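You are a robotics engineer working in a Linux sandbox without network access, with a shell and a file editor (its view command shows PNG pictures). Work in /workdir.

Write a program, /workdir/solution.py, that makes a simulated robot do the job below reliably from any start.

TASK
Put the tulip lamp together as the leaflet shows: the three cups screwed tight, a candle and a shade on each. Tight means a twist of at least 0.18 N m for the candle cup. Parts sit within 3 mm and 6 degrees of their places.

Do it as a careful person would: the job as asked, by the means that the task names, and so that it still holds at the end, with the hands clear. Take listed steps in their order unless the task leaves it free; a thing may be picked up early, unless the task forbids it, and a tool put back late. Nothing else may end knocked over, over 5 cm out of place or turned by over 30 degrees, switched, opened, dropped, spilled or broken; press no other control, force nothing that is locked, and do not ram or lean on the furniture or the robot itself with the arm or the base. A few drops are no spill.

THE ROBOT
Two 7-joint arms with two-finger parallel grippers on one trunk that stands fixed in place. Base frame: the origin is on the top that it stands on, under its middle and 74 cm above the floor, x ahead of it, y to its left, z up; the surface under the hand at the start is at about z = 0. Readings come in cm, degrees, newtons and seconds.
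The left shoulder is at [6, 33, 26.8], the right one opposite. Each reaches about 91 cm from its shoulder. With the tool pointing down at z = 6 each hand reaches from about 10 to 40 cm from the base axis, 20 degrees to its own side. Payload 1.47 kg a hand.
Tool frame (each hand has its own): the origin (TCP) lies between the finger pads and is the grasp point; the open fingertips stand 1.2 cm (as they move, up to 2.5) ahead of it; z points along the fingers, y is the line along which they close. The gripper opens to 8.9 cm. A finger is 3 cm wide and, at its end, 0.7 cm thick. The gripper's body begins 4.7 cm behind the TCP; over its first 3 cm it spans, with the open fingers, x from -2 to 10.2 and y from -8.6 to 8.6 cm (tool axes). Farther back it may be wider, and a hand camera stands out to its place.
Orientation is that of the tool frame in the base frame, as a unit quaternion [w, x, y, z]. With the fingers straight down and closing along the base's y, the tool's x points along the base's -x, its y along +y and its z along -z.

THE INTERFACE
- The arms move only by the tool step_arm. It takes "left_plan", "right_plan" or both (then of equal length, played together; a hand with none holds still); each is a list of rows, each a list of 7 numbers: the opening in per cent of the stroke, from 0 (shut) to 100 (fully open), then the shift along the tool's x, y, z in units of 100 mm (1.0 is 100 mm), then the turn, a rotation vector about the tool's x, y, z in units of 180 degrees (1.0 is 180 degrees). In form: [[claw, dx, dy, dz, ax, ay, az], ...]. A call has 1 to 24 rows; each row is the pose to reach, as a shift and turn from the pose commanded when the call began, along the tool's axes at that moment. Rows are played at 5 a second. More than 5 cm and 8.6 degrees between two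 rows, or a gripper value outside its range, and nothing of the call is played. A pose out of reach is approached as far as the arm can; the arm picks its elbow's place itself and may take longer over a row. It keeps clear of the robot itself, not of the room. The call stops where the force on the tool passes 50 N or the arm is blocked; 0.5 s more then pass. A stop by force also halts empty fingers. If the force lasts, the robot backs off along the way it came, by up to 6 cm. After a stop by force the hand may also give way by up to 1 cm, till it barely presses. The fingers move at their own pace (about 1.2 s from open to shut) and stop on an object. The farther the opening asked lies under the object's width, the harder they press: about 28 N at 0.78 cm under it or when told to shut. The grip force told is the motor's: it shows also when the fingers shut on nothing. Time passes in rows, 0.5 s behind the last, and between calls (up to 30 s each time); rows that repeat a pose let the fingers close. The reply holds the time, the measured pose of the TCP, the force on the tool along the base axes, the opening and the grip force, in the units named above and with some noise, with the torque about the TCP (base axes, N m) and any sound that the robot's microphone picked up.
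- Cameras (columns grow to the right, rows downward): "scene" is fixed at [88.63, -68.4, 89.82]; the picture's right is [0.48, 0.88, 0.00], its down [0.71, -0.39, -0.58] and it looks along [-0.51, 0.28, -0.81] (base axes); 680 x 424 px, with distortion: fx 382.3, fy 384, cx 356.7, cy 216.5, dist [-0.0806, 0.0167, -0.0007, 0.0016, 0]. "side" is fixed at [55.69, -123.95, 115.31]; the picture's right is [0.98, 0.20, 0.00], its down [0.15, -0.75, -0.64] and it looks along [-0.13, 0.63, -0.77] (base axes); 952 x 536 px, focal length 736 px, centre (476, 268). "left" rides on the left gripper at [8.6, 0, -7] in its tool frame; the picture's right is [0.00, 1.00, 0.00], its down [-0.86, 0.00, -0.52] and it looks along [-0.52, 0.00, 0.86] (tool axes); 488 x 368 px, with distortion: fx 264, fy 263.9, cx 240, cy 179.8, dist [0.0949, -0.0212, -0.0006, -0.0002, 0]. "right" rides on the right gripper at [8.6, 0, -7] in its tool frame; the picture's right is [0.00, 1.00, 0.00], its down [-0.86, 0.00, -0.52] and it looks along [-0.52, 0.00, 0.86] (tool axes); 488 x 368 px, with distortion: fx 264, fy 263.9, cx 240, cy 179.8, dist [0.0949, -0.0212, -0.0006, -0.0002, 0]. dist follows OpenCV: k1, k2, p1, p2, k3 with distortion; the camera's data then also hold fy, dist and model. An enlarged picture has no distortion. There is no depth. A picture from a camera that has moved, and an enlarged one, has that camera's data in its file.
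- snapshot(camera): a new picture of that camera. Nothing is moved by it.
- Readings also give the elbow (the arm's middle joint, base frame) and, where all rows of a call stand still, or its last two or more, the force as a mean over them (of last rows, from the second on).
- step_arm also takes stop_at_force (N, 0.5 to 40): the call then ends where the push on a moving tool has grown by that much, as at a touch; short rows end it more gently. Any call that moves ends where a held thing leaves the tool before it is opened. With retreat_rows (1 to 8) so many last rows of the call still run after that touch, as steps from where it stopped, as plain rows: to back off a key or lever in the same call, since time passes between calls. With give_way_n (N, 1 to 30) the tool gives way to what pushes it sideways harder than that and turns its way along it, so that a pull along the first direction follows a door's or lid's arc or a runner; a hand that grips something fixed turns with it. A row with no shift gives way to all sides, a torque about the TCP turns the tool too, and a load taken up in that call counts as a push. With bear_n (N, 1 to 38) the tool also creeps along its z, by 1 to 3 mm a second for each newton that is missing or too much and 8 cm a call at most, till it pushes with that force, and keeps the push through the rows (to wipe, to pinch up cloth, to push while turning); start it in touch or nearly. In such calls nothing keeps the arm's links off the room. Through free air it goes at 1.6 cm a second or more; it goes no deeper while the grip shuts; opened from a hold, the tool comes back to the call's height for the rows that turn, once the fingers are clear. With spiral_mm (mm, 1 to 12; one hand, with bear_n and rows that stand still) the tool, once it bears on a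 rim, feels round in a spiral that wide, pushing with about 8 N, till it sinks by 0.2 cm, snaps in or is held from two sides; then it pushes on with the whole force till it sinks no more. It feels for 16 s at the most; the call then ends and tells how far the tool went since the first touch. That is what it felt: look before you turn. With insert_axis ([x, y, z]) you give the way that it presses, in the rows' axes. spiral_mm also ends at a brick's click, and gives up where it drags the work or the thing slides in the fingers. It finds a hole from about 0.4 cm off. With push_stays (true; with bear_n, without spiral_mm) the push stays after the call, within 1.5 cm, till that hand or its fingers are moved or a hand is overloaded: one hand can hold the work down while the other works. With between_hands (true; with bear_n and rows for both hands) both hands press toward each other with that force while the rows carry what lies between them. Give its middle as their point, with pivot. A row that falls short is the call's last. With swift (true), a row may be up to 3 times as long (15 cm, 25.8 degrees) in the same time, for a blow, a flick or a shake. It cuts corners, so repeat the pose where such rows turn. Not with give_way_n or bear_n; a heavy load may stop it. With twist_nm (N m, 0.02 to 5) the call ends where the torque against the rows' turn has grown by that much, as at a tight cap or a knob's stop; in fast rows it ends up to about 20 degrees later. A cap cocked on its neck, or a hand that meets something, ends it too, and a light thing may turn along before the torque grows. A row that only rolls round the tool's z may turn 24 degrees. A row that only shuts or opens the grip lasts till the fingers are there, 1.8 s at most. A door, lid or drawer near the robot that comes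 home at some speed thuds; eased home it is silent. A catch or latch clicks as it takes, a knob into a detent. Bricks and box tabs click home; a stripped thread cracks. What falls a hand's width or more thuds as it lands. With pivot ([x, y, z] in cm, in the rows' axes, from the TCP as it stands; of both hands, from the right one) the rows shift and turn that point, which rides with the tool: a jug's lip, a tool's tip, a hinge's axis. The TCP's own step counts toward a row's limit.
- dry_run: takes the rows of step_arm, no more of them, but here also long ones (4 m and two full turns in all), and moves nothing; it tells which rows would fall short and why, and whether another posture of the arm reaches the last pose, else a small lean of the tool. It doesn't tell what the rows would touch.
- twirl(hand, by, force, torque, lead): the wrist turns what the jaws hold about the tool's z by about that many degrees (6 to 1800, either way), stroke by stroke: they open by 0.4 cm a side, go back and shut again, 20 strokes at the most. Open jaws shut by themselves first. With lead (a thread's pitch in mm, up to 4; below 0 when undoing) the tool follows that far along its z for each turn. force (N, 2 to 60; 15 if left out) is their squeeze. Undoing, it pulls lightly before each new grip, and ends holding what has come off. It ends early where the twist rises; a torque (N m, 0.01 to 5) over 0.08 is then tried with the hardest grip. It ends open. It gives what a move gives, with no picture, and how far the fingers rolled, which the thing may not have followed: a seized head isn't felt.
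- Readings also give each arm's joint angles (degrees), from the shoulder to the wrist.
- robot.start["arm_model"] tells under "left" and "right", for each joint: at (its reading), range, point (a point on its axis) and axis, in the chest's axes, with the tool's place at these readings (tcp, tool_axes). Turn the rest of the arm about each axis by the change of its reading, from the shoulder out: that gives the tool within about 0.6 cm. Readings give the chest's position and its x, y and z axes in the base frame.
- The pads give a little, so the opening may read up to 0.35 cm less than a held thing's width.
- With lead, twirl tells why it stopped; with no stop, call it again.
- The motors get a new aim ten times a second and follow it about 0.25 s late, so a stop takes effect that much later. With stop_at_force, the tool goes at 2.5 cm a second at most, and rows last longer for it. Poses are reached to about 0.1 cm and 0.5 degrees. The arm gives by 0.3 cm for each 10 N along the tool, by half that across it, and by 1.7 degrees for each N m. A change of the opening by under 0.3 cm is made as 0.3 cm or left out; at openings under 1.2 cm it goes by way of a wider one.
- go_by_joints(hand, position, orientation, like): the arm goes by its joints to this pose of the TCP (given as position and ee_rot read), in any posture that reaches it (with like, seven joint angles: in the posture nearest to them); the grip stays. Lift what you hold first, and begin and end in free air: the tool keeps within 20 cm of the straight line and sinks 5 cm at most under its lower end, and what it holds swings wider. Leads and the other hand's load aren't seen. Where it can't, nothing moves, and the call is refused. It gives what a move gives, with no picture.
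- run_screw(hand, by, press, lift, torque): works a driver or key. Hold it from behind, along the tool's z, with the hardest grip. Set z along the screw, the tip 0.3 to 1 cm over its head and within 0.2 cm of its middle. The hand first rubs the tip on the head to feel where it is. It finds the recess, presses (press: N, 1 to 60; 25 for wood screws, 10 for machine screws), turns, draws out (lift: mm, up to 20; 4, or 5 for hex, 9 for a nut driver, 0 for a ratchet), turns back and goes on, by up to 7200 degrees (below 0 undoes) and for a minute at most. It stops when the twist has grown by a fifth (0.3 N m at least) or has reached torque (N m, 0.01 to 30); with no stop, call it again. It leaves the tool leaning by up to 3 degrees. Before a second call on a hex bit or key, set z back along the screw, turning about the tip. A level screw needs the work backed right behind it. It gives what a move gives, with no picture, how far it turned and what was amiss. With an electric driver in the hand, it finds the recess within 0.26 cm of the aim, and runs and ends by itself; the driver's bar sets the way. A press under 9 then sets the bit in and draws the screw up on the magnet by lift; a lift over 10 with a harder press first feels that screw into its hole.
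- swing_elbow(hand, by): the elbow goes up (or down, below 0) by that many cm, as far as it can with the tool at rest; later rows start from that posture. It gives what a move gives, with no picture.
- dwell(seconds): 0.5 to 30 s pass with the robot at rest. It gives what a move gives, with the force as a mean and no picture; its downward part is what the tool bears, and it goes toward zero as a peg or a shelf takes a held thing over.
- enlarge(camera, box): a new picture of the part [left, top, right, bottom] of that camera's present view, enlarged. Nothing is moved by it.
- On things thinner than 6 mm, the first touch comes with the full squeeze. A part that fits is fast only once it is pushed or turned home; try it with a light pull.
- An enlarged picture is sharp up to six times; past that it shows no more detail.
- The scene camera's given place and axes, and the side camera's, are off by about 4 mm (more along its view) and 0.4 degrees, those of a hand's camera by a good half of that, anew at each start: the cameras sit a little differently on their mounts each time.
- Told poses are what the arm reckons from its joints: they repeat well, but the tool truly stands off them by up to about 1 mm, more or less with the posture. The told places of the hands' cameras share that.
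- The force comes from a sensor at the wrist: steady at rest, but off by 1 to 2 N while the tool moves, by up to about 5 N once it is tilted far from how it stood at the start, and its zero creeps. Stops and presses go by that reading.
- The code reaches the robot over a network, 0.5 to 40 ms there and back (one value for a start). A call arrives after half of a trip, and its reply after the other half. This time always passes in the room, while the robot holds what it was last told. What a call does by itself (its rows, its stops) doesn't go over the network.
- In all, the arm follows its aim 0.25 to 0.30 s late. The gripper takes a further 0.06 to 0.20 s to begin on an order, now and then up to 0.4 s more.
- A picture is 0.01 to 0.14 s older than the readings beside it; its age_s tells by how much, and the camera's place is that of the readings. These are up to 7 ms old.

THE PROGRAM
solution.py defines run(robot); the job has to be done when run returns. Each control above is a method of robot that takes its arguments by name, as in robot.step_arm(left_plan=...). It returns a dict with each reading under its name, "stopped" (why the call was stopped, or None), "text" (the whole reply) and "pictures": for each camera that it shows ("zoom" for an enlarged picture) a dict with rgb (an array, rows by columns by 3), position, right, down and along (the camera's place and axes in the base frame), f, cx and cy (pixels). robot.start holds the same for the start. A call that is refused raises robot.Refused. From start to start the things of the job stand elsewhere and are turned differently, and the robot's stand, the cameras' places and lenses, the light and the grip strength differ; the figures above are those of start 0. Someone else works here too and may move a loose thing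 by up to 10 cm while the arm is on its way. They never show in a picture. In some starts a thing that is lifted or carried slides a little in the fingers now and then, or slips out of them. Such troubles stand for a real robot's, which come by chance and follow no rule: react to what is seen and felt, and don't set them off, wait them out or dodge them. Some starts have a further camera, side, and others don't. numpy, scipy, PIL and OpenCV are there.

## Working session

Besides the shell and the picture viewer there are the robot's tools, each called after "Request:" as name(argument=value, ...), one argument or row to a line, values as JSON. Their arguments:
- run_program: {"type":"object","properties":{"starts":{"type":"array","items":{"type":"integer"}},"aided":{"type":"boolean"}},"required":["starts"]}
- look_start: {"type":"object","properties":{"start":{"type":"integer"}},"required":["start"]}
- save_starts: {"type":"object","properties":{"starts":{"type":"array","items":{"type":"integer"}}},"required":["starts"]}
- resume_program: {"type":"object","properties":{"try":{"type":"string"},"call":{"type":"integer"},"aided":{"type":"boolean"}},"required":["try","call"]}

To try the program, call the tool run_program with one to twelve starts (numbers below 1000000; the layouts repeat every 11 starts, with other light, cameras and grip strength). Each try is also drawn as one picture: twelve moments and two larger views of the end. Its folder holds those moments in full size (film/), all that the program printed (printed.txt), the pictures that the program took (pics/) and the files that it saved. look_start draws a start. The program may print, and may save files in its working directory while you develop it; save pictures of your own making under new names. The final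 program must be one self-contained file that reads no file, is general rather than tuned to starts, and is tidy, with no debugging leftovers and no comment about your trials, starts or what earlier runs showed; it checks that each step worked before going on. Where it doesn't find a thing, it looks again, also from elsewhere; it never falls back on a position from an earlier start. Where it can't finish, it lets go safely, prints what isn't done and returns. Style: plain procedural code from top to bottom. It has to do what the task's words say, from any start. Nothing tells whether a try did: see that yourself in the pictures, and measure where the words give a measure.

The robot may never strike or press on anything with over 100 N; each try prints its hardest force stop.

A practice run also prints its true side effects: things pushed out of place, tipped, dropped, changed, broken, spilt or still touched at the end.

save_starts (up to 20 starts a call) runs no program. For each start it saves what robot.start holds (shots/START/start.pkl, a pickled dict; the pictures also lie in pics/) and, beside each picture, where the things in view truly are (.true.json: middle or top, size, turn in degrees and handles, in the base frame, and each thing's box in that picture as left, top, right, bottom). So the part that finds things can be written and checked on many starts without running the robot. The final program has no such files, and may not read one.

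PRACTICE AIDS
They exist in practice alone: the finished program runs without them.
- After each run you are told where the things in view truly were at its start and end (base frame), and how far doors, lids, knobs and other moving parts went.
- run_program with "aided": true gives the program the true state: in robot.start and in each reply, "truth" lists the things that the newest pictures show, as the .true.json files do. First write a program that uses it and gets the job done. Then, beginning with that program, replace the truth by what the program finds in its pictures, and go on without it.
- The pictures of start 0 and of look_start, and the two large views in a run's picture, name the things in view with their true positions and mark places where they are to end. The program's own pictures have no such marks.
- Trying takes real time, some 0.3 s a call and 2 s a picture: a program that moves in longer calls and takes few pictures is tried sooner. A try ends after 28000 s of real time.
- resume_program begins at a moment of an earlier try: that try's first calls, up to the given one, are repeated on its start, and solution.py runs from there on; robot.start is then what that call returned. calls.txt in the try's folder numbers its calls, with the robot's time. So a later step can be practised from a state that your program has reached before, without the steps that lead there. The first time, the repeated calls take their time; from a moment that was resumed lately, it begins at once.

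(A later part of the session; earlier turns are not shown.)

Request:
run_program(
  starts=[121,122,123,124,125,126,127,128,129,130,131],
)

```text
start 121: the program ran to its end; ended at 1028 s after 614 calls; force stops 0; side effects: none; picture: runs/026_start121/film.png
truly, at the start (base frame, cm): red stem middle [79.9, -43.1, 2.6], turned -58.0 degrees; brass collar middle [13.9, -28.2, 0.6], turned 6.0 degrees; brass branch middle [44.6, -21.7, 1.7], turned -52.0 degrees; drip dish middle [28.2, -48.0, 0.6], turned 164.0 degrees; white candle middle [29.4, -16.7, 3.5], turned 156.0 degrees; tulip shade middle [70.6, -41.3, 4.3], turned -55.0 degrees; drip dish middle [24.3, -12.4, 0.6], turned 72.0 degrees; white candle middle [51.0, -18.7, 3.5], turned 18.0 degrees; tulip shade middle [54.0, -34.0, 4.3], turned -51.0 degrees; drip dish middle [6.4, -13.6, 0.6], turned 19.0 degrees; white candle middle [59.2, -27.4, 3.5], turned 82.0 degrees; tulip shade middle [63.2, -54.0, 4.3], turned 163.0 degrees; candle cup middle [23.7, -34.3, 1.8], turned 100.0 degrees; candle cup middle [27.9, -1.9, 1.8], turned 90.0 degrees; candle cup middle [13.4, 4.0, 1.8], turned -90.0 degrees; lamp leaflet middle [62.4, -9.3, 13.3], turned -50.0 degrees
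truly, at the end (base frame, cm): red stem middle [35.4, -27.9, 4.6], turned -121.0 degrees; brass collar middle [35.5, -28.0, 7.8], turned -67.0 degrees; brass branch middle [35.4, -28.0, 10.1], turned 137.0 degrees; drip dish middle [35.4, -28.1, 12.4], turned 156.0 degrees; white candle middle [29.2, -22.2, 15.1], turned -118.0 degrees; tulip shade middle [41.6, -33.7, 16.4], turned -90.0 degrees; drip dish middle [41.7, -33.8, 10.0], turned 28.0 degrees; white candle middle [35.5, -28.0, 17.5], turned -28.0 degrees; tulip shade middle [35.5, -28.0, 18.8], turned -93.0 degrees; drip dish middle [29.1, -22.2, 10.0], turned 111.0 degrees; white candle middle [41.7, -33.8, 15.1], turned 33.0 degrees; tulip shade middle [29.2, -22.3, 16.4], turned -39.0 degrees; candle cup middle [29.2, -22.2, 11.6], turned -121.0 degrees; candle cup middle [35.5, -28.0, 14.0], turned -36.0 degrees; candle cup middle [41.7, -33.7, 11.6], turned 132.0 degrees; lamp foot middle [35.5, -28.0, 6.7], turned -44.0 degrees
   77.4 s  moving the stem at [ 79.6 -43.2]
  143.7 s  fetching the stem at [36.6  9.1]
  179.2 s  the stem is on post 0
  179.2 s  moving the collar at [ 13.9 -28.2]
  218.0 s  fetching the collar at [25.5 10.8]
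  252.0 s  the collar is on post 0
  252.0 s  moving the branch at [ 44.3 -21.4]
  283.9 s  fetching the branch at [32. 12.]
  317.0 s  the branch is on post 0
  317.0 s  fetching the dish at [ 28.2 -48. ]
  344.7 s  the dish is on post 0
  344.7 s  fetching the dish at [ 24.2 -12.6]
  378.3 s  the dish is on post -1
  378.3 s  moving the dish at [  6.1 -14.2]
  405.9 s  fetching the dish at [17.4 -7.4]
  432.0 s  the dish is on post 1
  432.0 s  fetching the cup at [27.9 -1.9]
  551.5 s  the cup is tight
  553.9 s  the cup is on post 0
  553.9 s  fetching the cup at [13.2  3.9]
  677.2 s  the cup is tight
  679.7 s  the cup is on post -1
  679.7 s  moving the cup at [ 24.1 -34.5]
  707.9 s  fetching the cup at [ 33.8 -49.1]
  808.1 s  the cup is tight
  810.5 s  the cup is on post 1
  810.5 s  fetching the candle at [ 50.7 -18.7]
  836.4 s  the candle is on post 0
  836.4 s  fetching the candle at [ 59.1 -27.6]
  863.7 s  the candle is on post -1
  863.7 s  moving the candle at [ 29.5 -16.4]
  889.6 s  fetching the candle at [30.1 -6.2]
  916.4 s  the candle is on post 1
  916.4 s  fetching the shade at [ 70.5 -41.3]
  953.3 s  the shade is on post -1
  953.3 s  fetching the shade at [ 62.9 -54.2]
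  991.3 s  the shade is on post 1
  991.3 s  fetching the shade at [ 53.8 -34. ]
 1025.9 s  the shade is on post 0
The lamp is together.

start 122: the program ran to its end; ended at 909 s after 542 calls; force stops 0; side effects: none; picture: runs/026_start122/film.png
truly, at the start (base frame, cm): red stem middle [48.2, -32.8, 2.6], turned -112.0 degrees; brass collar middle [9.7, -13.3, 0.6], turned -51.0 degrees; brass branch middle [48.3, -19.8, 1.7], turned -60.0 degrees; drip dish middle [26.4, -17.3, 0.6], turned 165.0 degrees; white candle middle [28.7, -43.8, 3.5], turned -103.0 degrees; tulip shade middle [55.6, -39.3, 4.3], turned 84.0 degrees; drip dish middle [21.4, -2.4, 0.6], turned -9.0 degrees; white candle middle [67.6, -22.8, 3.5], turned 160.0 degrees; tulip shade middle [67.4, -43.8, 4.3], turned 75.0 degrees; drip dish middle [13.3, -6.9, 0.6], turned -35.0 degrees; white candle middle [65.9, -59.0, 3.5], turned -49.0 degrees; tulip shade middle [43.0, -56.3, 4.3], turned 152.0 degrees; candle cup middle [2.6, -19.0, 1.8], turned 90.0 degrees; candle cup middle [9.4, 4.0, 1.8], turned -33.0 degrees; candle cup middle [32.0, -5.5, 1.8], turned 78.0 degrees; lamp leaflet middle [54.2, -0.5, 13.3], turned -51.0 degrees
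truly, at the end (base frame, cm): red stem middle [35.5, -28.0, 4.6], turned -153.0 degrees; brass collar middle [35.6, -28.1, 7.8], turned -160.0 degrees; brass branch middle [35.6, -28.1, 10.1], turned -43.0 degrees; drip dish middle [29.3, -22.3, 10.0], turned -36.0 degrees; white candle middle [41.8, -33.8, 15.1], turned -120.0 degrees; tulip shade middle [29.5, -22.3, 16.4], turned -132.0 degrees; drip dish middle [35.7, -28.1, 12.4], turned -115.0 degrees; white candle middle [29.4, -22.3, 15.1], turned -30.0 degrees; tulip shade middle [41.9, -33.9, 16.4], turned 41.0 degrees; drip dish middle [41.8, -34.0, 10.0], turned -168.0 degrees; white candle middle [35.6, -28.1, 17.5], turned -69.0 degrees; tulip shade middle [35.6, -28.1, 18.8], turned 142.0 degrees; candle cup middle [41.8, -33.9, 11.6], turned -113.0 degrees; candle cup middle [29.4, -22.3, 11.6], turned 37.0 degrees; candle cup middle [35.6, -28.1, 14.0], turned -39.0 degrees; lamp foot middle [35.6, -28.1, 6.7], turned -45.0 degrees
   54.3 s  fetching the stem at [ 48.1 -32.8]
  118.2 s  the stem is on post 0
  118.2 s  moving the collar at [  9.4 -13.9]
  144.8 s  fetching the collar at [20.8 12.7]
  173.9 s  the collar is on post 0
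  173.9 s  fetching the branch at [ 48.4 -19.8]
  201.6 s  the branch is on post 0
  201.6 s  fetching the dish at [21.3 -2.4]
  229.1 s  the dish is on post 0
  229.1 s  fetching the dish at [13.2 -7. ]
  259.6 s  the dish is on post -1
  259.6 s  fetching the dish at [ 26.4 -17.4]
  293.1 s  the dish is on post 1
  293.1 s  fetching the cup at [32.  -5.5]
  410.7 s  the cup is tight
  413.0 s  the cup is on post 0
  413.0 s  moving the cup at [  1.8 -18.7]
  447.3 s  fetching the cup at [20.  -8.7]
  562.8 s  the cup is tight
  565.1 s  the cup is on post -1
  565.1 s  moving the cup at [9.8 4.6]
  596.4 s  fetching the cup at [19.6  8.9]
  696.7 s  the cup is tight
  699.1 s  the cup is on post 1
  699.1 s  fetching the candle at [ 65.9 -59. ]
  729.2 s  the candle is on post 0
  729.2 s  fetching the candle at [ 28.8 -44.5]
  755.7 s  the candle is on post -1
  755.7 s  fetching the candle at [ 67.5 -22.9]
  807.0 s  the candle is on post 1
  807.0 s  fetching the shade at [ 67.3 -43.8]
  839.2 s  the shade is on post -1
  839.2 s  fetching the shade at [ 55.5 -39.3]
  871.8 s  the shade is on post 1
  871.8 s  fetching the shade at [ 43.6 -56.9]
  906.6 s  the shade is on post 0
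The lamp is together.

start 123: the program ran to its end; ended at 912 s after 542 calls; force stops 0; side effects: none; picture: runs/026_start123/film.png
truly, at the start (base frame, cm): red stem middle [5.0, 18.5, 2.6], turned 170.0 degrees; brass collar middle [55.3, 36.6, 0.6], turned 115.0 degrees; brass branch middle [36.6, 48.7, 1.7], turned 146.0 degrees; drip dish middle [45.6, 57.3, 0.6], turned -132.0 degrees; white candle middle [39.3, 19.4, 3.5], turned -31.0 degrees; tulip shade middle [26.6, 10.8, 4.3], turned -47.0 degrees; drip dish middle [19.4, 34.6, 0.6], turned 170.0 degrees; white candle middle [35.3, 13.5, 3.5], turned -133.0 degrees; tulip shade middle [18.5, 3.9, 4.3], turned 90.0 degrees; drip dish middle [78.1, 37.3, 0.6], turned 102.0 degrees; white candle middle [7.5, 8.3, 3.5], turned -108.0 degrees; tulip shade middle [31.8, -0.1, 4.3], turned 74.0 degrees; candle cup middle [46.8, 18.6, 1.8], turned 44.0 degrees; candle cup middle [62.9, 54.8, 1.8], turned 15.0 degrees; candle cup middle [44.6, 36.3, 1.8], turned 67.0 degrees; lamp leaflet middle [63.4, 10.9, 13.3], turned -128.0 degrees
truly, at the end (base frame, cm): red stem middle [35.4, 28.2, 4.6], turned 6.0 degrees; brass collar middle [35.5, 28.2, 7.8], turned 152.0 degrees; brass branch middle [35.5, 28.2, 10.1], turned -138.0 degrees; drip dish middle [35.5, 28.1, 12.4], turned -121.0 degrees; white candle middle [29.2, 22.5, 15.1], turned -146.0 degrees; tulip shade middle [35.5, 28.2, 18.8], turned 43.0 degrees; drip dish middle [41.8, 33.9, 10.0], turned -172.0 degrees; white candle middle [35.4, 28.2, 17.5], turned -57.0 degrees; tulip shade middle [41.7, 33.9, 16.4], turned -131.0 degrees; drip dish middle [29.1, 22.4, 10.0], turned -65.0 degrees; white candle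 middle [41.8, 33.9, 15.1], turned -9.0 degrees; tulip shade middle [29.3, 22.5, 16.4], turned -11.0 degrees; candle cup middle [29.2, 22.4, 11.6], turned -88.0 degrees; candle cup middle [35.4, 28.2, 14.0], turned -3.0 degrees; candle cup middle [41.8, 33.9, 11.6], turned 92.0 degrees; lamp foot middle [35.4, 28.2, 6.7], turned -136.0 degrees
   54.2 s  moving the stem at [ 4.2 18.1]
  115.6 s  fetching the stem at [19.6 -8.8]
  151.5 s  the stem is on post 0
  151.5 s  fetching the collar at [55.2 36.6]
  180.3 s  the collar is on post 0
  180.3 s  fetching the branch at [36.6 48.7]
  212.5 s  the branch is on post 0
  212.5 s  fetching the dish at [45.6 57.4]
  238.0 s  the dish is on post 0
  238.0 s  fetching the dish at [76.8 36.4]
  244.9 s  there is no dish at [76.8 36.4]
  244.9 s  moving the dish at [78.4 37.5]
  271.0 s  fetching the dish at [57.7 38.5]
  296.4 s  the dish is on post -1
  296.4 s  moving the dish at [19.2 34.3]
  327.4 s  fetching the dish at [33.8 49. ]
  351.3 s  the dish is on post 1
  351.3 s  fetching the cup at [62.9 54.8]
  451.7 s  the cup is tight
  454.0 s  the cup is on post 0
  454.0 s  fetching the cup at [46.7 18.5]
  573.5 s  the cup is tight
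  575.9 s  the cup is on post -1
  575.9 s  moving the cup at [45.4 36.5]
  609.7 s  fetching the cup at [53. 43.]
  712.4 s  the cup is tight
  714.8 s  the cup is on post 1
  714.8 s  fetching the candle at [35.  13.2]
  743.7 s  the candle is on post 0
  743.7 s  fetching the candle at [39.3 19.5]
  773.0 s  the candle is on post -1
  773.0 s  fetching the candle at [7.5 8.5]
  804.3 s  the candle is on post 1
  804.3 s  fetching the shade at [31.9 -0. ]
  842.3 s  the shade is on post -1
  842.3 s  fetching the shade at [18.4  3.8]
  877.3 s  the shade is on post 1
  877.3 s  fetching the shade at [26.6 11. ]
  910.0 s  the shade is on post 0
The lamp is together.

start 124: the program ran to its end; ended at 1067 s after 674 calls; force stops 0; side effects: none; picture: runs/026_start124/film.png
truly, at the start (base frame, cm): red stem middle [73.0, -15.5, 2.6], turned 120.0 degrees; brass collar middle [19.5, -33.7, 0.6], turned 139.0 degrees; brass branch middle [37.9, 3.1, 1.7], turned -1.0 degrees; drip dish middle [33.8, -24.3, 0.6], turned 11.0 degrees; white candle middle [49.5, -21.0, 3.5], turned -125.0 degrees; tulip shade middle [56.2, 1.8, 4.3], turned -172.0 degrees; drip dish middle [10.0, -11.3, 0.6], turned 89.0 degrees; white candle middle [69.4, -1.6, 3.5], turned -56.0 degrees; tulip shade middle [69.4, 6.3, 4.3], turned -37.0 degrees; drip dish middle [18.5, -15.5, 0.6], turned -77.0 degrees; white candle middle [43.4, -22.8, 3.5], turned -90.0 degrees; tulip shade middle [84.2, -9.0, 4.3], turned -169.0 degrees; candle cup middle [26.2, -7.8, 1.8], turned 27.0 degrees; candle cup middle [19.0, 0.3, 1.8], turned 98.0 degrees; candle cup middle [20.2, 13.8, 1.8], turned 127.0 degrees; candle block middle [59.5, -13.5, 1.1], turned 0.0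 degrees
truly, at the end (base frame, cm): red stem middle [40.0, -9.8, 4.6], turned 107.0 degrees; brass collar middle [40.0, -9.7, 7.8], turned 110.0 degrees; brass branch middle [40.0, -9.8, 10.1], turned -1.0 degrees; drip dish middle [40.1, -9.8, 12.4], turned -37.0 degrees; white candle middle [40.0, -9.7, 17.5], turned -142.0 degrees; tulip shade middle [31.6, -9.6, 16.4], turned -28.0 degrees; drip dish middle [48.6, -10.0, 10.0], turned 29.0 degrees; white candle middle [48.5, -10.0, 15.1], turned -113.0 degrees; tulip shade middle [48.5, -10.0, 16.4], turned -73.0 degrees; drip dish middle [31.5, -9.6, 10.0], turned 17.0 degrees; white candle middle [31.6, -9.6, 15.1], turned 74.0 degrees; tulip shade middle [39.9, -9.7, 18.8], turned 146.0 degrees; candle cup middle [31.5, -9.6, 11.6], turned 55.0 degrees; candle cup middle [40.0, -9.7, 14.0], turned -1.0 degrees; candle cup middle [48.5, -10.0, 11.6], turned 135.0 degrees
   73.7 s  fetching the stem at [ 73.  -15.4]
  140.0 s  the stem is on post 0
  140.0 s  moving the collar at [ 19.3 -33.7]
  158.7 s  a move was not finished: stopped (right hand): the held thing left the tool; the commanded pose is now the measured one
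  158.7 s  the collar has slipped out
  165.2 s  fetching the collar at [ 47.6 -35.5]
  178.4 s  the collar has slipped out
  185.1 s  fetching the collar at [ 47.5 -35.4]
  216.4 s  the collar is on post 0
  216.4 s  fetching the branch at [37.9  3.1]
  245.3 s  the branch is on post 0
  245.3 s  fetching the dish at [ 33.8 -24.3]
  272.9 s  the dish is on post 0
  272.9 s  moving the dish at [ 18.4 -16.1]
  300.4 s  fetching the dish at [28.   5.2]
  327.4 s  the dish is on post -1
  327.4 s  moving the dish at [  9.7 -11.8]
  357.4 s  fetching the dish at [28.   5.2]
  381.5 s  the dish is on post 1
  381.5 s  fetching the cup at [20.1 13.8]
  395.9 s  a move was not finished: stopped (right hand): the held thing left the tool; the commanded pose is now the measured one
  395.9 s  the cup has slipped out
  403.1 s  fetching the cup at [19.   0.3]
  522.3 s  the cup is tight
  524.7 s  the cup is on post 0
  524.7 s  moving the cup at [25.9 -7.6]
  553.1 s  fetching the cup at [20.7 -0.1]
  653.2 s  the cup is tight
  655.5 s  the cup is on post -1
  655.5 s  moving the cup at [23.4 26.6]
  688.3 s  fetching the cup at [20.8 12.7]
  810.5 s  the cup is tight
  812.9 s  the cup is on post 1
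  812.9 s  fetching the candle at [ 49.5 -21.1]
  839.2 s  the candle is on post 0
  839.2 s  fetching the candle at [ 43.4 -22.8]
  867.7 s  the candle is on post -1
  867.7 s  fetching the candle at [69.3 -1.5]
  899.0 s  the candle is on post 1
  899.0 s  fetching the shade at [56.1  1.8]
  937.4 s  the shade is on post -1
  937.4 s  moving the shade at [69.2  6.2]
  967.6 s  fetching the shade at [25.5 10.9]
 1001.5 s  the shade is on post 1
 1001.5 s  moving the shade at [83.8 -9.1]
 1031.0 s  fetching the shade at [25.6 10.9]
 1064.8 s  the shade is on post 0
The lamp is together.

start 125: the program ran to its end; ended at 938 s after 574 calls; force stops 0; side effects: none; picture: runs/026_start125/film.png
truly, at the start (base frame, cm): red stem middle [11.3, -1.9, 2.6], turned 119.0 degrees; brass collar middle [67.0, 43.9, 0.6], turned 123.0 degrees; brass branch middle [41.3, 14.1, 1.7], turned -127.0 degrees; drip dish middle [31.8, 48.4, 0.6], turned -117.0 degrees; white candle middle [14.2, -8.5, 3.5], turned -114.0 degrees; tulip shade middle [27.4, 0.2, 4.3], turned -41.0 degrees; drip dish middle [53.1, 25.3, 0.6], turned 105.0 degrees; white candle middle [30.6, -16.2, 3.5], turned 146.0 degrees; tulip shade middle [-4.3, 20.6, 4.3], turned -155.0 degrees; drip dish middle [22.3, 32.9, 0.6], turned -153.0 degrees; white candle middle [37.2, 30.4, 3.5], turned -134.0 degrees; tulip shade middle [3.5, -9.9, 4.3], turned -119.0 degrees; candle cup middle [45.7, 34.5, 1.8], turned 178.0 degrees; candle cup middle [17.5, 26.6, 1.8], turned -50.0 degrees; candle cup middle [58.9, 50.7, 1.8], turned -159.0 degrees; lamp leaflet middle [51.8, -1.1, 13.3], turned -138.0 degrees
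truly, at the end (base frame, cm): red stem middle [28.4, 21.1, 4.6], turned 166.0 degrees; brass collar middle [28.5, 21.1, 7.8], turned 153.0 degrees; brass branch middle [28.4, 21.1, 10.1], turned -139.0 degrees; drip dish middle [22.0, 15.6, 10.0], turned 77.0 degrees; white candle middle [28.4, 21.1, 17.5], turned 5.0 degrees; tulip shade middle [21.9, 15.6, 16.4], turned -124.0 degrees; drip dish middle [28.5, 21.1, 12.4], turned 155.0 degrees; white candle middle [22.0, 15.6, 15.1], turned 121.0 degrees; tulip shade middle [28.4, 21.1, 18.8], turned 14.0 degrees; drip dish middle [34.9, 26.7, 10.0], turned -123.0 degrees; white candle middle [34.9, 26.6, 15.1], turned -105.0 degrees; tulip shade middle [34.9, 26.6, 16.4], turned -30.0 degrees; candle cup middle [22.0, 15.6, 11.6], turned 21.0 degrees; candle cup middle [34.9, 26.6, 11.6], turned 37.0 degrees; candle cup middle [28.4, 21.1, 14.0], turned -162.0 degrees; lamp foot middle [28.4, 21.1, 6.7], turned -136.0 degrees
   55.6 s  fetching the stem at [11.3 -1.9]
  109.5 s  the stem is on post 0
  109.5 s  fetching the collar at [67.1 43.8]
  144.1 s  the collar is on post 0
  144.1 s  fetching the branch at [41.3 14.1]
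  172.4 s  the branch is on post 0
  172.4 s  fetching the dish at [53.1 25.1]
  198.2 s  the dish is on post 0
  198.2 s  fetching the dish at [31.8 48.4]
  228.4 s  the dish is on post -1
  228.4 s  moving the dish at [22.  32.8]
  243.9 s  the dish has slipped out
  251.0 s  moving the dish at [24.  33.5]
  277.7 s  fetching the dish at [32.7 41.6]
  303.1 s  the dish is on post 1
  303.1 s  fetching the cup at [58.9 50.7]
  401.7 s  the cup is tight
  404.0 s  the cup is on post 0
  404.0 s  fetching the cup at [45.7 34.5]
  522.2 s  the cup is tight
  524.6 s  the cup is on post -1
  524.6 s  moving the cup at [18.2 27.3]
  551.6 s  fetching the cup at [32.5 41.7]
  655.8 s  the cup is tight
  658.3 s  the cup is on post 1
  658.3 s  fetching the candle at [14.3 -8.6]
  686.9 s  the candle is on post 0
  686.9 s  fetching the candle at [ 30.5 -16.2]
  723.2 s  the candle is on post -1
  723.2 s  moving the candle at [37.7 30.4]
  750.9 s  fetching the candle at [45.8 37.2]
  775.5 s  the candle is on post 1
  775.5 s  fetching the shade at [27.4  0.2]
  809.2 s  the shade is on post -1
  809.2 s  moving the shade at [  3.3 -10.3]
  837.0 s  fetching the shade at [18.3 -5. ]
  870.4 s  the shade is on post 1
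  870.4 s  moving the shade at [-4.6 20.4]
  903.6 s  fetching the shade at [20.7  0.1]
  935.2 s  the shade is on post 0
The lamp is together.

start 126: the program ran to its end; ended at 885 s after 498 calls; force stops 0; side effects: none; picture: runs/026_start126/film.png
truly, at the start (base frame, cm): red stem middle [49.0, -64.4, 2.6], turned 95.0 degrees; brass collar middle [38.1, -8.8, 0.6], turned 81.0 degrees; brass branch middle [57.1, -30.1, 1.7], turned -38.0 degrees; drip dish middle [45.3, -16.1, 0.6], turned 32.0 degrees; white candle middle [44.2, -57.3, 3.5], turned -5.0 degrees; tulip shade middle [53.2, -39.0, 4.3], turned 16.0 degrees; drip dish middle [25.5, -35.4, 0.6], turned -166.0 degrees; white candle middle [59.2, -63.4, 3.5], turned 2.0 degrees; tulip shade middle [31.2, -43.6, 4.3], turned -170.0 degrees; drip dish middle [19.1, 2.9, 0.6], turned -105.0 degrees; white candle middle [66.6, -60.3, 3.5], turned -53.0 degrees; tulip shade middle [72.6, -49.0, 4.3], turned 105.0 degrees; candle cup middle [13.2, -6.9, 1.8], turned 149.0 degrees; candle cup middle [30.6, -12.8, 1.8], turned -177.0 degrees; candle cup middle [24.2, -20.1, 1.8], turned -70.0 degrees; lamp leaflet middle [53.5, 0.0, 13.3], turned -52.0 degrees
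truly, at the end (base frame, cm): red stem middle [35.5, -28.0, 4.6], turned 90.0 degrees; brass collar middle [35.6, -28.1, 7.8], turned 33.0 degrees; brass branch middle [35.6, -28.0, 10.1], turned -42.0 degrees; drip dish middle [41.9, -33.7, 10.0], turned -5.0 degrees; white candle middle [29.2, -22.4, 15.1], turned 171.0 degrees; tulip shade middle [29.3, -22.4, 16.4], turned 162.0 degrees; drip dish middle [29.2, -22.4, 10.0], turned 144.0 degrees; white candle middle [41.9, -33.7, 15.1], turned -9.0 degrees; tulip shade middle [35.6, -28.0, 18.8], turned 172.0 degrees; drip dish middle [35.5, -28.1, 12.4], turned 139.0 degrees; white candle middle [35.6, -28.0, 17.5], turned -69.0 degrees; tulip shade middle [42.0, -33.7, 16.4], turned 76.0 degrees; candle cup middle [41.9, -33.7, 11.6], turned 5.0 degrees; candle cup middle [35.5, -28.0, 14.0], turned 67.0 degrees; candle cup middle [29.2, -22.4, 11.6], turned -58.0 degrees; lamp foot middle [35.5, -28.0, 6.7], turned -45.0 degrees
   58.1 s  fetching the stem at [ 49.1 -64.4]
  113.6 s  the stem is on post 0
  113.6 s  fetching the collar at [38.1 -8.7]
  145.3 s  the collar is on post 0
  145.3 s  fetching the branch at [ 57.1 -30.1]
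  181.0 s  the branch is on post 0
  181.0 s  fetching the dish at [19.   2.9]
  210.5 s  the dish is on post 0
  210.5 s  fetching the dish at [ 45.4 -16.1]
  237.3 s  the dish is on post -1
  237.3 s  moving the dish at [ 25.1 -35.1]
  274.5 s  fetching the dish at [23.9 -1.8]
  301.8 s  the dish is on post 1
  301.8 s  fetching the cup at [ 30.5 -12.9]
  423.2 s  the cup is tight
  425.6 s  the cup is on post 0
  425.6 s  fetching the cup at [13.1 -6.9]
  546.3 s  the cup is tight
  548.7 s  the cup is on post -1
  548.7 s  moving the cup at [ 24.  -19.7]
  577.2 s  fetching the cup at [ 22.5 -10.3]
  677.3 s  the cup is tight
  679.7 s  the cup is on post 1
  679.7 s  fetching the candle at [ 66.6 -60.2]
  711.2 s  the candle is on post 0
  711.2 s  fetching the candle at [ 59.2 -63.3]
  739.6 s  the candle is on post -1
  739.6 s  fetching the candle at [ 44.3 -57.3]
  774.3 s  the candle is on post 1
  774.3 s  fetching the shade at [ 72.7 -48.9]
  809.6 s  the shade is on post -1
  809.6 s  fetching the shade at [ 53.1 -38.9]
  846.1 s  the shade is on post 1
  846.1 s  fetching the shade at [ 31.2 -43.6]
  882.5 s  the shade is on post 0
The lamp is together.

start 127: the program ran to its end; ended at 890 s after 513 calls; force stops 0; side effects: none; picture: runs/026_start127/film.png
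truly, at the start (base frame, cm): red stem middle [64.5, -35.3, 2.6], turned 129.0 degrees; brass collar middle [16.0, -11.0, 0.6], turned -9.0 degrees; brass branch middle [44.7, -18.9, 1.7], turned 110.0 degrees; drip dish middle [21.4, -0.8, 0.6], turned 50.0 degrees; white candle middle [21.1, -37.5, 3.5], turned -38.0 degrees; tulip shade middle [52.0, -66.2, 4.3], turned 168.0 degrees; drip dish middle [24.9, -19.0, 0.6], turned 95.0 degrees; white candle middle [57.5, -59.1, 3.5], turned -159.0 degrees; tulip shade middle [36.3, -48.3, 4.3], turned -106.0 degrees; drip dish middle [10.5, -21.2, 0.6], turned -14.0 degrees; white candle middle [52.4, -56.3, 3.5], turned 87.0 degrees; tulip shade middle [51.6, -35.4, 4.3], turned -43.0 degrees; candle cup middle [55.8, -29.9, 1.8], turned -150.0 degrees; candle cup middle [13.0, 2.8, 1.8], turned 25.0 degrees; candle cup middle [32.8, -1.8, 1.8], turned 175.0 degrees; lamp leaflet middle [51.9, 0.0, 13.3], turned -45.0 degrees
truly, at the end (base frame, cm): red stem middle [35.5, -28.0, 4.6], turned 88.0 degrees; brass collar middle [35.6, -28.1, 7.8], turned -119.0 degrees; brass branch middle [35.6, -28.1, 10.1], turned 137.0 degrees; drip dish middle [35.5, -28.0, 12.4], turned -87.0 degrees; white candle middle [29.4, -22.3, 15.1], turned 115.0 degrees; tulip shade middle [41.7, -33.8, 16.4], turned 161.0 degrees; drip dish middle [41.8, -33.9, 10.0], turned 76.0 degrees; white candle middle [41.7, -33.9, 15.1], turned 154.0 degrees; tulip shade middle [29.4, -22.2, 16.4], turned 58.0 degrees; drip dish middle [29.3, -22.2, 10.0], turned 54.0 degrees; white candle middle [35.6, -28.0, 17.5], turned 83.0 degrees; tulip shade middle [35.6, -28.0, 18.8], turned -38.0 degrees; candle cup middle [35.5, -28.0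, 14.0], turned 85.0 degrees; candle cup middle [29.3, -22.2, 11.6], turned -14.0 degrees; candle cup middle [41.8, -33.9, 11.6], turned 7.0 degrees; lamp foot middle [35.5, -28.0, 6.7], turned -44.0 degrees
   56.6 s  fetching the stem at [ 64.5 -35.1]
  115.4 s  the stem is on post 0
  115.4 s  fetching the collar at [ 16.  -10.9]
  148.5 s  the collar is on post 0
  148.5 s  fetching the branch at [ 44.6 -18.8]
  176.0 s  the branch is on post 0
  176.0 s  fetching the dish at [21.4 -0.7]
  203.1 s  the dish is on post 0
  203.1 s  moving the dish at [ 25.  -19.5]
  232.4 s  fetching the dish at [ 22.5 -10.4]
  260.2 s  the dish is on post -1
  260.2 s  moving the dish at [ 10.5 -21.4]
  289.6 s  fetching the dish at [20.  -8.7]
  316.6 s  the dish is on post 1
  316.6 s  fetching the cup at [ 55.7 -29.8]
  438.0 s  the cup is tight
  440.4 s  the cup is on post 0
  440.4 s  fetching the cup at [32.8 -1.7]
  559.5 s  the cup is tight
  562.0 s  the cup is on post -1
  562.0 s  fetching the cup at [12.9  2.8]
  669.3 s  the cup is tight
  671.7 s  the cup is on post 1
  671.7 s  fetching the candle at [ 52.4 -56.1]
  703.6 s  the candle is on post 0
  703.6 s  fetching the candle at [ 57.5 -59. ]
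  730.1 s  the candle is on post -1
  730.1 s  moving the candle at [ 21.5 -37.4]
  758.7 s  fetching the candle at [ 22.4 -10.3]
  786.7 s  the candle is on post 1
  786.7 s  fetching the shade at [ 52.  -66.2]
  819.1 s  the shade is on post -1
  819.1 s  fetching the shade at [ 36.1 -48.1]
  853.8 s  the shade is on post 1
  853.8 s  fetching the shade at [ 51.5 -35.2]
  888.2 s  the shade is on post 0
The lamp is together.

start 128: the program ran to its end; ended at 955 s after 562 calls; force stops 0; side effects: none; picture: runs/026_start128/film.png
truly, at the start (base frame, cm): red stem middle [62.8, -43.8, 2.6], turned 125.0 degrees; brass collar middle [19.7, 5.8, 0.6], turned 130.0 degrees; brass branch middle [43.5, -19.7, 1.7], turned -32.0 degrees; drip dish middle [25.8, -20.9, 0.6], turned 77.0 degrees; white candle middle [16.3, -23.8, 1.0], turned -57.0 degrees; tulip shade middle [30.9, -41.0, 4.3], turned -117.0 degrees; drip dish middle [13.5, -0.8, 0.6], turned 137.0 degrees; white candle middle [49.2, -54.3, 3.5], turned -3.0 degrees; tulip shade middle [58.3, -32.4, 4.3], turned -61.0 degrees; drip dish middle [18.3, -34.2, 0.6], turned 128.0 degrees; white candle middle [51.0, -39.0, 3.5], turned -110.0 degrees; tulip shade middle [53.9, -63.8, 4.3], turned -107.0 degrees; candle cup middle [33.7, -3.1, 1.8], turned 96.0 degrees; candle cup middle [11.6, 15.3, 1.8], turned -114.0 degrees; candle cup middle [27.2, 4.5, 1.8], turned 75.0 degrees; lamp leaflet middle [53.4, -0.6, 13.3], turned -43.0 degrees
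truly, at the end (base frame, cm): red stem middle [35.5, -28.1, 4.6], turned 93.0 degrees; brass collar middle [35.5, -28.0, 7.8], turned 61.0 degrees; brass branch middle [35.5, -28.0, 10.1], turned -43.0 degrees; drip dish middle [41.8, -33.8, 10.0], turned -135.0 degrees; white candle middle [29.3, -22.2, 15.1], turned -48.0 degrees; tulip shade middle [35.5, -28.0, 18.8], turned -142.0 degrees; drip dish middle [35.5, -28.1, 12.4], turned 64.0 degrees; white candle middle [41.7, -33.8, 15.1], turned -20.0 degrees; tulip shade middle [29.3, -22.1, 16.4], turned 76.0 degrees; drip dish middle [29.2, -22.2, 10.0], turned -91.0 degrees; white candle middle [35.5, -28.0, 17.5], turned -144.0 degrees; tulip shade middle [41.7, -33.9, 16.4], turned -116.0 degrees; candle cup middle [35.5, -28.0, 14.0], turned -67.0 degrees; candle cup middle [29.3, -22.2, 11.6], turned -50.0 degrees; candle cup middle [41.7, -33.8, 11.6], turned -57.0 degrees; lamp foot middle [35.5, -28.0, 6.7], turned -45.0 degrees
   57.8 s  fetching the stem at [ 62.7 -43.8]
  122.8 s  the stem is on post 0
  122.8 s  fetching the collar at [19.6  5.8]
  154.2 s  the collar is on post 0
  154.2 s  fetching the branch at [ 43.5 -19.7]
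  180.9 s  the branch is on post 0
  180.9 s  moving the dish at [13.1 -1. ]
  207.6 s  fetching the dish at [22.1 -5.2]
  231.1 s  the dish is on post 0
  231.1 s  moving the dish at [-11.2 -30.3]
  245.0 s  there is no dish at [-11.8 -30.2]
  245.0 s  moving the dish at [ 25.9 -20.9]
  279.5 s  fetching the dish at [ 22.5 -10.3]
  309.1 s  the dish is on post -1
  309.1 s  moving the dish at [ 18.2 -34.1]
  342.4 s  fetching the dish at [ 22.5 -10.4]
  368.3 s  the dish is on post 1
  368.3 s  fetching the cup at [33.8 -3.2]
  486.9 s  the cup is tight
  489.3 s  the cup is on post 0
  489.3 s  fetching the cup at [27.2  4.4]
  607.1 s  the cup is tight
  609.5 s  the cup is on post -1
  609.5 s  fetching the cup at [11.5 15.4]
  713.7 s  the cup is tight
  716.1 s  the cup is on post 1
  716.1 s  fetching the candle at [ 50.9 -39. ]
  745.2 s  the candle is on post 0
  745.2 s  fetching the candle at [ 49.1 -54.3]
  769.4 s  the candle is on post -1
  769.4 s  moving the candle at [ 15.7 -24.2]
  775.5 s  moving the candle at [ 16.5 -23.7]
  807.8 s  fetching the candle at [ 22.5 -10.3]
  854.5 s  the candle is on post 1
  854.5 s  fetching the shade at [ 53.9 -63.8]
  888.2 s  the shade is on post -1
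  888.2 s  fetching the shade at [ 58.2 -32.3]
  918.7 s  the shade is on post 1
  918.7 s  fetching the shade at [ 31.  -41.3]
  953.1 s  the shade is on post 0
The lamp is together.

start 129: the program ran to its end; ended at 944 s after 553 calls; force stops 0; side effects: none; picture: runs/026_start129/film.png
truly, at the start (base frame, cm): red stem middle [62.0, -33.0, 2.6], turned 84.0 degrees; brass collar middle [42.6, -12.0, 0.6], turned -7.0 degrees; brass branch middle [32.3, -42.1, 1.7], turned 144.0 degrees; drip dish middle [21.6, -18.5, 0.6], turned 101.0 degrees; white candle middle [38.1, -16.8, 3.5], turned 142.0 degrees; tulip shade middle [76.0, -34.3, 4.3], turned -59.0 degrees; drip dish middle [17.1, 12.5, 0.6], turned -70.0 degrees; white candle middle [27.7, -14.1, 3.5], turned -11.0 degrees; tulip shade middle [47.4, -18.9, 4.3], turned -52.0 degrees; drip dish middle [1.9, -18.3, 0.6], turned -72.0 degrees; white candle middle [56.3, -58.5, 3.5], turned 139.0 degrees; tulip shade middle [50.5, -28.9, 4.3], turned -16.0 degrees; candle cup middle [11.3, 1.4, 1.8], turned -12.0 degrees; candle cup middle [13.0, -25.2, 1.8], turned -14.0 degrees; candle cup middle [15.7, -6.5, 1.8], turned -26.0 degrees; lamp leaflet middle [55.4, 0.0, 13.3], turned -49.0 degrees
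truly, at the end (base frame, cm): red stem middle [31.9, -24.7, 4.6], turned 32.0 degrees; brass collar middle [32.0, -24.6, 7.8], turned -146.0 degrees; brass branch middle [32.0, -24.6, 10.1], turned 130.0 degrees; drip dish middle [26.5, -18.2, 10.0], turned 85.0 degrees; white candle middle [37.5, -31.1, 15.1], turned 76.0 degrees; tulip shade middle [37.5, -31.1, 16.4], turned -108.0 degrees; drip dish middle [32.1, -24.7, 12.4], turned 165.0 degrees; white candle middle [26.5, -18.2, 15.1], turned 4.0 degrees; tulip shade middle [32.0, -24.6, 18.8], turned -122.0 degrees; drip dish middle [37.5, -31.1, 10.0], turned 93.0 degrees; white candle middle [32.0, -24.6, 17.5], turned 116.0 degrees; tulip shade middle [26.5, -18.2, 16.4], turned 124.0 degrees; candle cup middle [37.5, -31.1, 11.6], turned -134.0 degrees; candle cup middle [26.5, -18.1, 11.6], turned 22.0 degrees; candle cup middle [32.0, -24.7, 14.0], turned 136.0 degrees; lamp foot middle [32.0, -24.7, 6.7], turned -51.0 degrees
   55.5 s  fetching the stem at [ 62.1 -33. ]
  116.9 s  the stem is on post 0
  116.9 s  fetching the collar at [ 42.6 -12. ]
  149.6 s  the collar is on post 0
  149.6 s  fetching the branch at [ 32.3 -42.1]
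  179.5 s  the branch is on post 0
  179.5 s  fetching the dish at [17.1 12.4]
  206.4 s  the dish is on post 0
  206.4 s  moving the dish at [  2.1 -18.3]
  241.8 s  fetching the dish at [22.3  3.5]
  269.3 s  the dish is on post -1
  269.3 s  moving the dish at [ 21.7 -18.3]
  300.2 s  fetching the dish at [27.2 -3.9]
  327.4 s  the dish is on post 1
  327.4 s  fetching the cup at [15.8 -6.4]
  447.5 s  the cup is tight
  449.9 s  the cup is on post 0
  449.9 s  moving the cup at [11.5  1.8]
  477.5 s  fetching the cup at [20.7 -0.1]
  591.9 s  the cup is tight
  594.2 s  the cup is on post -1
  594.2 s  moving the cup at [ 13.2 -24.1]
  620.2 s  fetching the cup at [17.4 -7.4]
  722.9 s  the cup is tight
  725.2 s  the cup is on post 1
  725.2 s  fetching the candle at [ 55.4 -57.9]
  756.5 s  the candle is on post 0
  756.5 s  fetching the candle at [ 38.1 -16.8]
  786.8 s  the candle is on post -1
  786.8 s  moving the candle at [ 28.2 -13.4]
  814.6 s  fetching the candle at [32.8 -3.3]
  839.2 s  the candle is on post 1
  839.2 s  fetching the shade at [ 74.8 -34.1]
  874.2 s  the shade is on post -1
  874.2 s  fetching the shade at [ 50.6 -28.8]
  906.8 s  the shade is on post 1
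  906.8 s  fetching the shade at [ 47.5 -18.8]
  941.6 s  the shade is on post 0
The lamp is together.

start 130: the program ran to its end; ended at 1117 s after 692 calls; force stops 0; side effects: none; picture: runs/026_start130/film.png
truly, at the start (base frame, cm): red stem middle [79.0, -43.4, 2.6], turned -69.0 degrees; brass collar middle [18.8, 19.1, 0.6], turned 167.0 degrees; brass branch middle [44.3, -21.1, 1.7], turned -46.0 degrees; drip dish middle [28.2, -7.6, 0.6], turned 96.0 degrees; white candle middle [46.9, -35.7, 3.5], turned -104.0 degrees; tulip shade middle [34.6, -44.0, 4.3], turned 94.0 degrees; drip dish middle [19.7, -27.9, 0.6], turned -88.0 degrees; white candle middle [29.6, -36.8, 3.5], turned 101.0 degrees; tulip shade middle [59.9, -64.4, 4.3], turned -156.0 degrees; drip dish middle [17.1, 2.5, 0.6], turned 18.0 degrees; white candle middle [57.1, -27.0, 3.5], turned 101.0 degrees; tulip shade middle [68.0, -38.9, 4.3], turned -145.0 degrees; candle cup middle [20.2, -39.6, 1.8], turned 42.0 degrees; candle cup middle [11.5, -7.9, 1.8], turned -44.0 degrees; candle cup middle [27.2, -18.2, 1.8], turned -157.0 degrees; lamp leaflet middle [58.8, -3.3, 13.3], turned -56.0 degrees
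truly, at the end (base frame, cm): red stem middle [35.6, -28.0, 4.6], turned 64.0 degrees; brass collar middle [35.6, -28.1, 7.8], turned 53.0 degrees; brass branch middle [35.6, -28.0, 10.1], turned -44.0 degrees; drip dish middle [35.6, -28.0, 12.4], turned 3.0 degrees; white candle middle [29.4, -22.1, 15.1], turned 3.0 degrees; tulip shade middle [35.6, -28.0, 18.8], turned 56.0 degrees; drip dish middle [29.4, -22.1, 10.0], turned -152.0 degrees; white candle middle [41.7, -33.9, 15.1], turned 80.0 degrees; tulip shade middle [41.7, -33.9, 16.4], turned -169.0 degrees; drip dish middle [41.7, -33.9, 10.0], turned -79.0 degrees; white candle middle [35.6, -28.1, 17.5], turned 64.0 degrees; tulip shade middle [29.4, -22.1, 16.4], turned -7.0 degrees; candle cup middle [29.4, -22.1, 11.6], turned -140.0 degrees; candle cup middle [35.6, -28.0, 14.0], turned 162.0 degrees; candle cup middle [41.7, -33.9, 11.6], turned 35.0 degrees; lamp foot middle [35.6, -28.0, 6.7], turned -45.0 degrees
   56.6 s  moving the stem at [ 78.8 -43.3]
  105.1 s  fetching the stem at [ 63.1 -51.5]
  119.3 s  a move was not finished: stopped (right hand): the held thing left the tool; the commanded pose is now the measured one
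  119.3 s  the stem has slipped out
  126.8 s  moving the stem at [ 61.8 -45.4]
  160.8 s  moving the stem at [ 62.9 -51.6]
  195.3 s  fetching the stem at [ 57.7 -38.5]
  235.9 s  the stem is on post 0
  235.9 s  fetching the collar at [18.7 19.2]
  267.3 s  the collar is on post 0
  267.3 s  fetching the branch at [ 44.4 -21.1]
  298.3 s  the branch is on post 0
  298.3 s  fetching the dish at [28.4 -7.6]
  325.7 s  the dish is on post 0
  325.7 s  fetching the dish at [17.   2.7]
  341.9 s  a move was not finished: stopped (right hand): the held thing left the tool; the commanded pose is now the measured one
  341.9 s  the dish has slipped out
  348.4 s  fetching the dish at [17.7  3.4]
  378.0 s  the dish is on post -1
  378.0 s  moving the dish at [ 19.5 -27.9]
  416.1 s  fetching the dish at [24.8 -7.1]
  447.2 s  the dish is on post 1
  447.2 s  fetching the cup at [11.5 -7.9]
  568.1 s  the cup is tight
  570.5 s  the cup is on post 0
  570.5 s  moving the cup at [ 27.2 -17.7]
  597.6 s  fetching the cup at [ 22.4 -10.4]
  608.0 s  the cup has slipped out
  614.9 s  fetching the cup at [ 22.  -10.2]
  731.8 s  the cup is tight
  734.2 s  the cup is on post -1
  734.2 s  moving the cup at [ 20.4 -40.3]
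  765.8 s  fetching the cup at [ 22.5 -10.3]
  866.2 s  the cup is tight
  868.6 s  the cup is on post 1
  868.6 s  fetching the candle at [ 57.1 -27. ]
  894.2 s  the candle is on post 0
  894.2 s  fetching the candle at [ 29.6 -36.5]
  923.7 s  the candle is on post -1
  923.7 s  moving the candle at [ 47.3 -35.5]
  952.1 s  fetching the candle at [ 63.1 -51.6]
  979.9 s  the candle is on post 1
  979.9 s  fetching the shade at [ 59.9 -64.4]
 1013.1 s  the shade is on post -1
 1013.1 s  fetching the shade at [ 68.3 -38.8]
 1082.5 s  the shade is on post 1
 1082.5 s  fetching the shade at [ 34.6 -44. ]
 1114.9 s  the shade is on post 0
The lamp is together.

start 131: the program ran to its end; ended at 904 s after 539 calls; force stops 0; side effects: none; picture: runs/026_start131/film.png
truly, at the start (base frame, cm): red stem middle [27.2, -8.4, 2.6], turned -122.0 degrees; brass collar middle [41.8, 54.0, 0.6], turned 164.0 degrees; brass branch middle [38.3, 15.5, 1.7], turned -132.0 degrees; drip dish middle [34.9, 49.9, 0.6], turned 75.0 degrees; white candle middle [17.2, 26.6, 3.5], turned -40.0 degrees; tulip shade middle [22.2, 40.1, 4.3], turned -98.0 degrees; drip dish middle [57.4, 56.1, 0.6], turned 108.0 degrees; white candle middle [25.3, 8.7, 3.5], turned -64.0 degrees; tulip shade middle [23.0, 1.6, 4.3], turned -30.0 degrees; drip dish middle [73.4, 49.0, 0.6], turned 24.0 degrees; white candle middle [10.8, 23.5, 3.5], turned 83.0 degrees; tulip shade middle [3.9, 9.8, 4.3], turned 141.0 degrees; candle cup middle [45.4, 44.0, 1.8], turned -94.0 degrees; candle cup middle [62.0, 44.0, 1.8], turned -55.0 degrees; candle cup middle [48.3, 36.1, 1.8], turned -45.0 degrees; lamp leaflet middle [62.1, 6.2, 13.3], turned -121.0 degrees
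truly, at the end (base frame, cm): red stem middle [35.6, 28.2, 4.6], turned -17.0 degrees; brass collar middle [35.6, 28.3, 7.8], turned 139.0 degrees; brass branch middle [35.5, 28.2, 10.1], turned -136.0 degrees; drip dish middle [35.6, 28.3, 12.4], turned 88.0 degrees; white candle middle [41.7, 34.1, 15.1], turned 49.0 degrees; tulip shade middle [35.5, 28.1, 18.8], turned -78.0 degrees; drip dish middle [29.3, 22.4, 10.0], turned -53.0 degrees; white candle middle [35.5, 28.2, 17.5], turned 61.0 degrees; tulip shade middle [29.4, 22.4, 16.4], turned -101.0 degrees; drip dish middle [41.7, 34.1, 10.0], turned 54.0 degrees; white candle middle [29.4, 22.4, 15.1], turned -4.0 degrees; tulip shade middle [41.7, 34.0, 16.4], turned -124.0 degrees; candle cup middle [29.3, 22.4, 11.6], turned 42.0 degrees; candle cup middle [35.5, 28.2, 14.0], turned -71.0 degrees; candle cup middle [41.7, 34.1, 11.6], turned -18.0 degrees; lamp foot middle [35.5, 28.2, 6.7], turned -135.0 degrees
   57.1 s  fetching the stem at [27.2 -8.4]
  121.1 s  the stem is on post 0
  121.1 s  fetching the collar at [41.7 54.1]
  129.8 s  there is no collar at [41.7 54. ]
  129.8 s  could not take the collar: it is not between the fingers
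  137.5 s  fetching the collar at [46.4 50.3]
  170.4 s  the collar is on post 0
  170.4 s  fetching the branch at [38.4 15.6]
  201.5 s  the branch is on post 0
  201.5 s  fetching the dish at [34.8 49.9]
  229.8 s  the dish is on post 0
  229.8 s  fetching the dish at [57.4 56.2]
  256.4 s  the dish is on post -1
  256.4 s  fetching the dish at [73.3 49.1]
  285.4 s  the dish is on post 1
  285.4 s  fetching the cup at [61.9 44. ]
  386.9 s  the cup is tight
  389.3 s  the cup is on post 0
  389.3 s  fetching the cup at [45.3 44. ]
  510.6 s  the cup is tight
  513.0 s  the cup is on post -1
  513.0 s  fetching the cup at [48.2 36.2]
  617.5 s  the cup is tight
  619.9 s  the cup is on post 1
  619.9 s  fetching the candle at [25.3  8.7]
  651.7 s  the candle is on post 0
  651.7 s  moving the candle at [11.  22.7]
  681.4 s  fetching the candle at [35.7  6.2]
  707.7 s  the candle is on post -1
  707.7 s  moving the candle at [17.5 25.7]
  739.3 s  fetching the candle at [35.8  6.2]
  764.9 s  the candle is on post 1
  764.9 s  fetching the shade at [22.9  1.6]
  803.5 s  the shade is on post -1
  803.5 s  fetching the shade at [4.  9.8]
  840.6 s  the shade is on post 1
  840.6 s  moving the shade at [22.5 40.3]
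  868.7 s  fetching the shade at [37.2 51. ]
  901.7 s  the shade is on post 0
The lamp is together.
```

```bash
cd /workdir && cp solution.py keep/v5_run026.py && rm -rf keep/src_v5 && cp -r src keep/src_v5 && cat dev/build.sh dev/dbg.py && grep -n "debug(" src/*.py | cut -c1-200 | head -40; ls runs/026_start128/pics | wc -l; ls runs/026_start128/pics | head -8; sed -n 1,3p runs/026_start128/calls.txt | cut -c1-200
```

```text
cd /workdir; (for f in src/*.py; do cat $f; echo; echo; done; cat dev/dbg.py $1; echo "RESUME = r'''"; cat dev/resume.py; echo "'''") > solution.py; python -c "import solution"; wc -l solution.py


# ---- development only
import pickle, os
def debug(tag, view, things, others, *words):
    n = world["dbg"] = world.get("dbg", 0) + 1
    note(f"  [{n}]", tag, things[0]["kind"] if things else "", *[round(float(w), 2) if isinstance(w, float) else w for w in words])
    if view is not None:
        im = view["rgb"][:, :, ::-1].copy()
        for u, v in project(view, edges(view, things, others)[0]):
            cv2.circle(im, (int(round(u)), int(round(v))), 0, (0, 255, 0), -1)
        cv2.imwrite(f"d{n:03d}_{tag}.jpg", im, [1, 92])
        keep = {k: v for k, v in view.items() if k in ("f", "centre", "camera", "told", "screens", "p", "R", "focus")}
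        keep["png"] = cv2.imencode(".png", view["rgb"])[1]
        pickle.dump(dict(tag=tag, view=keep, things=things, others=others, tool=tool_pose(), mount=world["mount"], opening=float(read("opening")), time=world["reading"]["time"]), open(f"d{n:03d}.pkl", "wb"))
def note(*words):
    import time
    with open("log.txt", "a") as f:
        print(f"{world['reading']['time']:7.1f} ", *words, file=f)
def debug_state(steps):
    keep = {k: v for k, v in world.items() if k not in ("robot", "start")}
    keep["reading"] = {k: v for k, v in world["reading"].items() if k != "pictures"}
    keep["start"] = dict(pictures={c: dict(rgb=np.zeros(p["rgb"].shape[:2], bool)) for c, p in world["start"]["pictures"].items()})
    pickle.dump((keep, list(steps)), open(f"state{15 - len(steps):02d}.pkl", "wb"))
    return len(steps) > world.get("stop_at", 0)
def debug_load(path):
    keep, old = pickle.load(open(path, "rb"))
    keep.pop("reading")
    world["phantoms"] = []; world.update(keep)
    return old
_run = run
def run(robot):
    if robot.start["time"] < 5:
        return _run(robot)
    world.update(robot=robot, reading=robot.start)
    exec(RESUME, dict(globals(), robot=robot))
src/e_motion.py:215:            debug("refused", None, [], [], attempt, tool_pose(hand)[0].round(1), p.round(1), refusal)
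src/f_looking.py:183:    debug("foot", disc_views[-1], [dict(key, kind="foot")], [], foot["p"][:2].round(2), "key along", round(azimuth(key["R"][:, 0]), 1), "mount", (world["mount"][world["hand"]] * [
src/g_picking.py:149:    debug("confirm", view, [fitted], others, match, share, (fitted["p"] - part["p"]).round(2), "tilt", round(angle_between(part["R"][:, 2], Z)))
src/g_picking.py:154:        debug("rival", view, [rival], others, edge_match(view, [rival], others)[0], "tilt", round(angle_between(rival["R"][:, 2], Z)))
src/g_picking.py:279:    debug("held", view, fitted, [], match, slid_match, world["held"]["p"].round(2), *[(((t[0]["p"] - p) @ R).round(2), np.degrees(Rotation.from_matrix(t[0]["R"] @ before[0]["R"].T
src/h_building.py:60:        debug("prelamp", None, [], [], (fitted[0]["p"] - pivot).round(2), round(azimuth(fitted[0]["R"][:, 0]), 1))
src/h_building.py:62:    debug("lamp", view, fitted, others, match, (fitted[0]["p"] - pivot).round(2), round(azimuth(fitted[0]["R"][:, 0]), 1))
src/h_building.py:87:    debug("refound", None, [], [], match)
src/h_building.py:132:        debug("lower", None, [], [], world["reading"]["stopped"] is None, "short", round(part_height() - goal, 2), read("wrist_force").round(1), held_things()[0]["p"].round(2))
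src/h_building.py:135:            debug("bear", None, [], [], world["reading"]["stopped"], "short", round(part_height() - goal, 2), read("wrist_force").round(1), held_things()[0]["p"].round(2))
src/h_building.py:208:    debug("track", view, lamp, others, edge_match(view, lamp, others)[0], (lamp[0]["p"] - world["lamp"][0]["p"]).round(2), round(azimuth(lamp[0]["R"][:, 0]), 1))
src/h_building.py:220:    debug("seat", view, [part], others, match, (part["p"] - seat["p"]).round(2), round(angle_between(part["R"][:, 2], Z), 1))
src/h_building.py:228:    debug("seat2", view, [best], others, other_match, (best["p"] - seat["p"]).round(2), round(angle_between(best["R"][:, 2], Z), 1))
376
000_left.json
000_left.png
000_right.json
000_right.png
000_scene.json
000_scene.png
000_side.json
000_side.png
1 1.6 s step_arm
2 2.7 s step_arm
3 4.8 s go_by_joints
```

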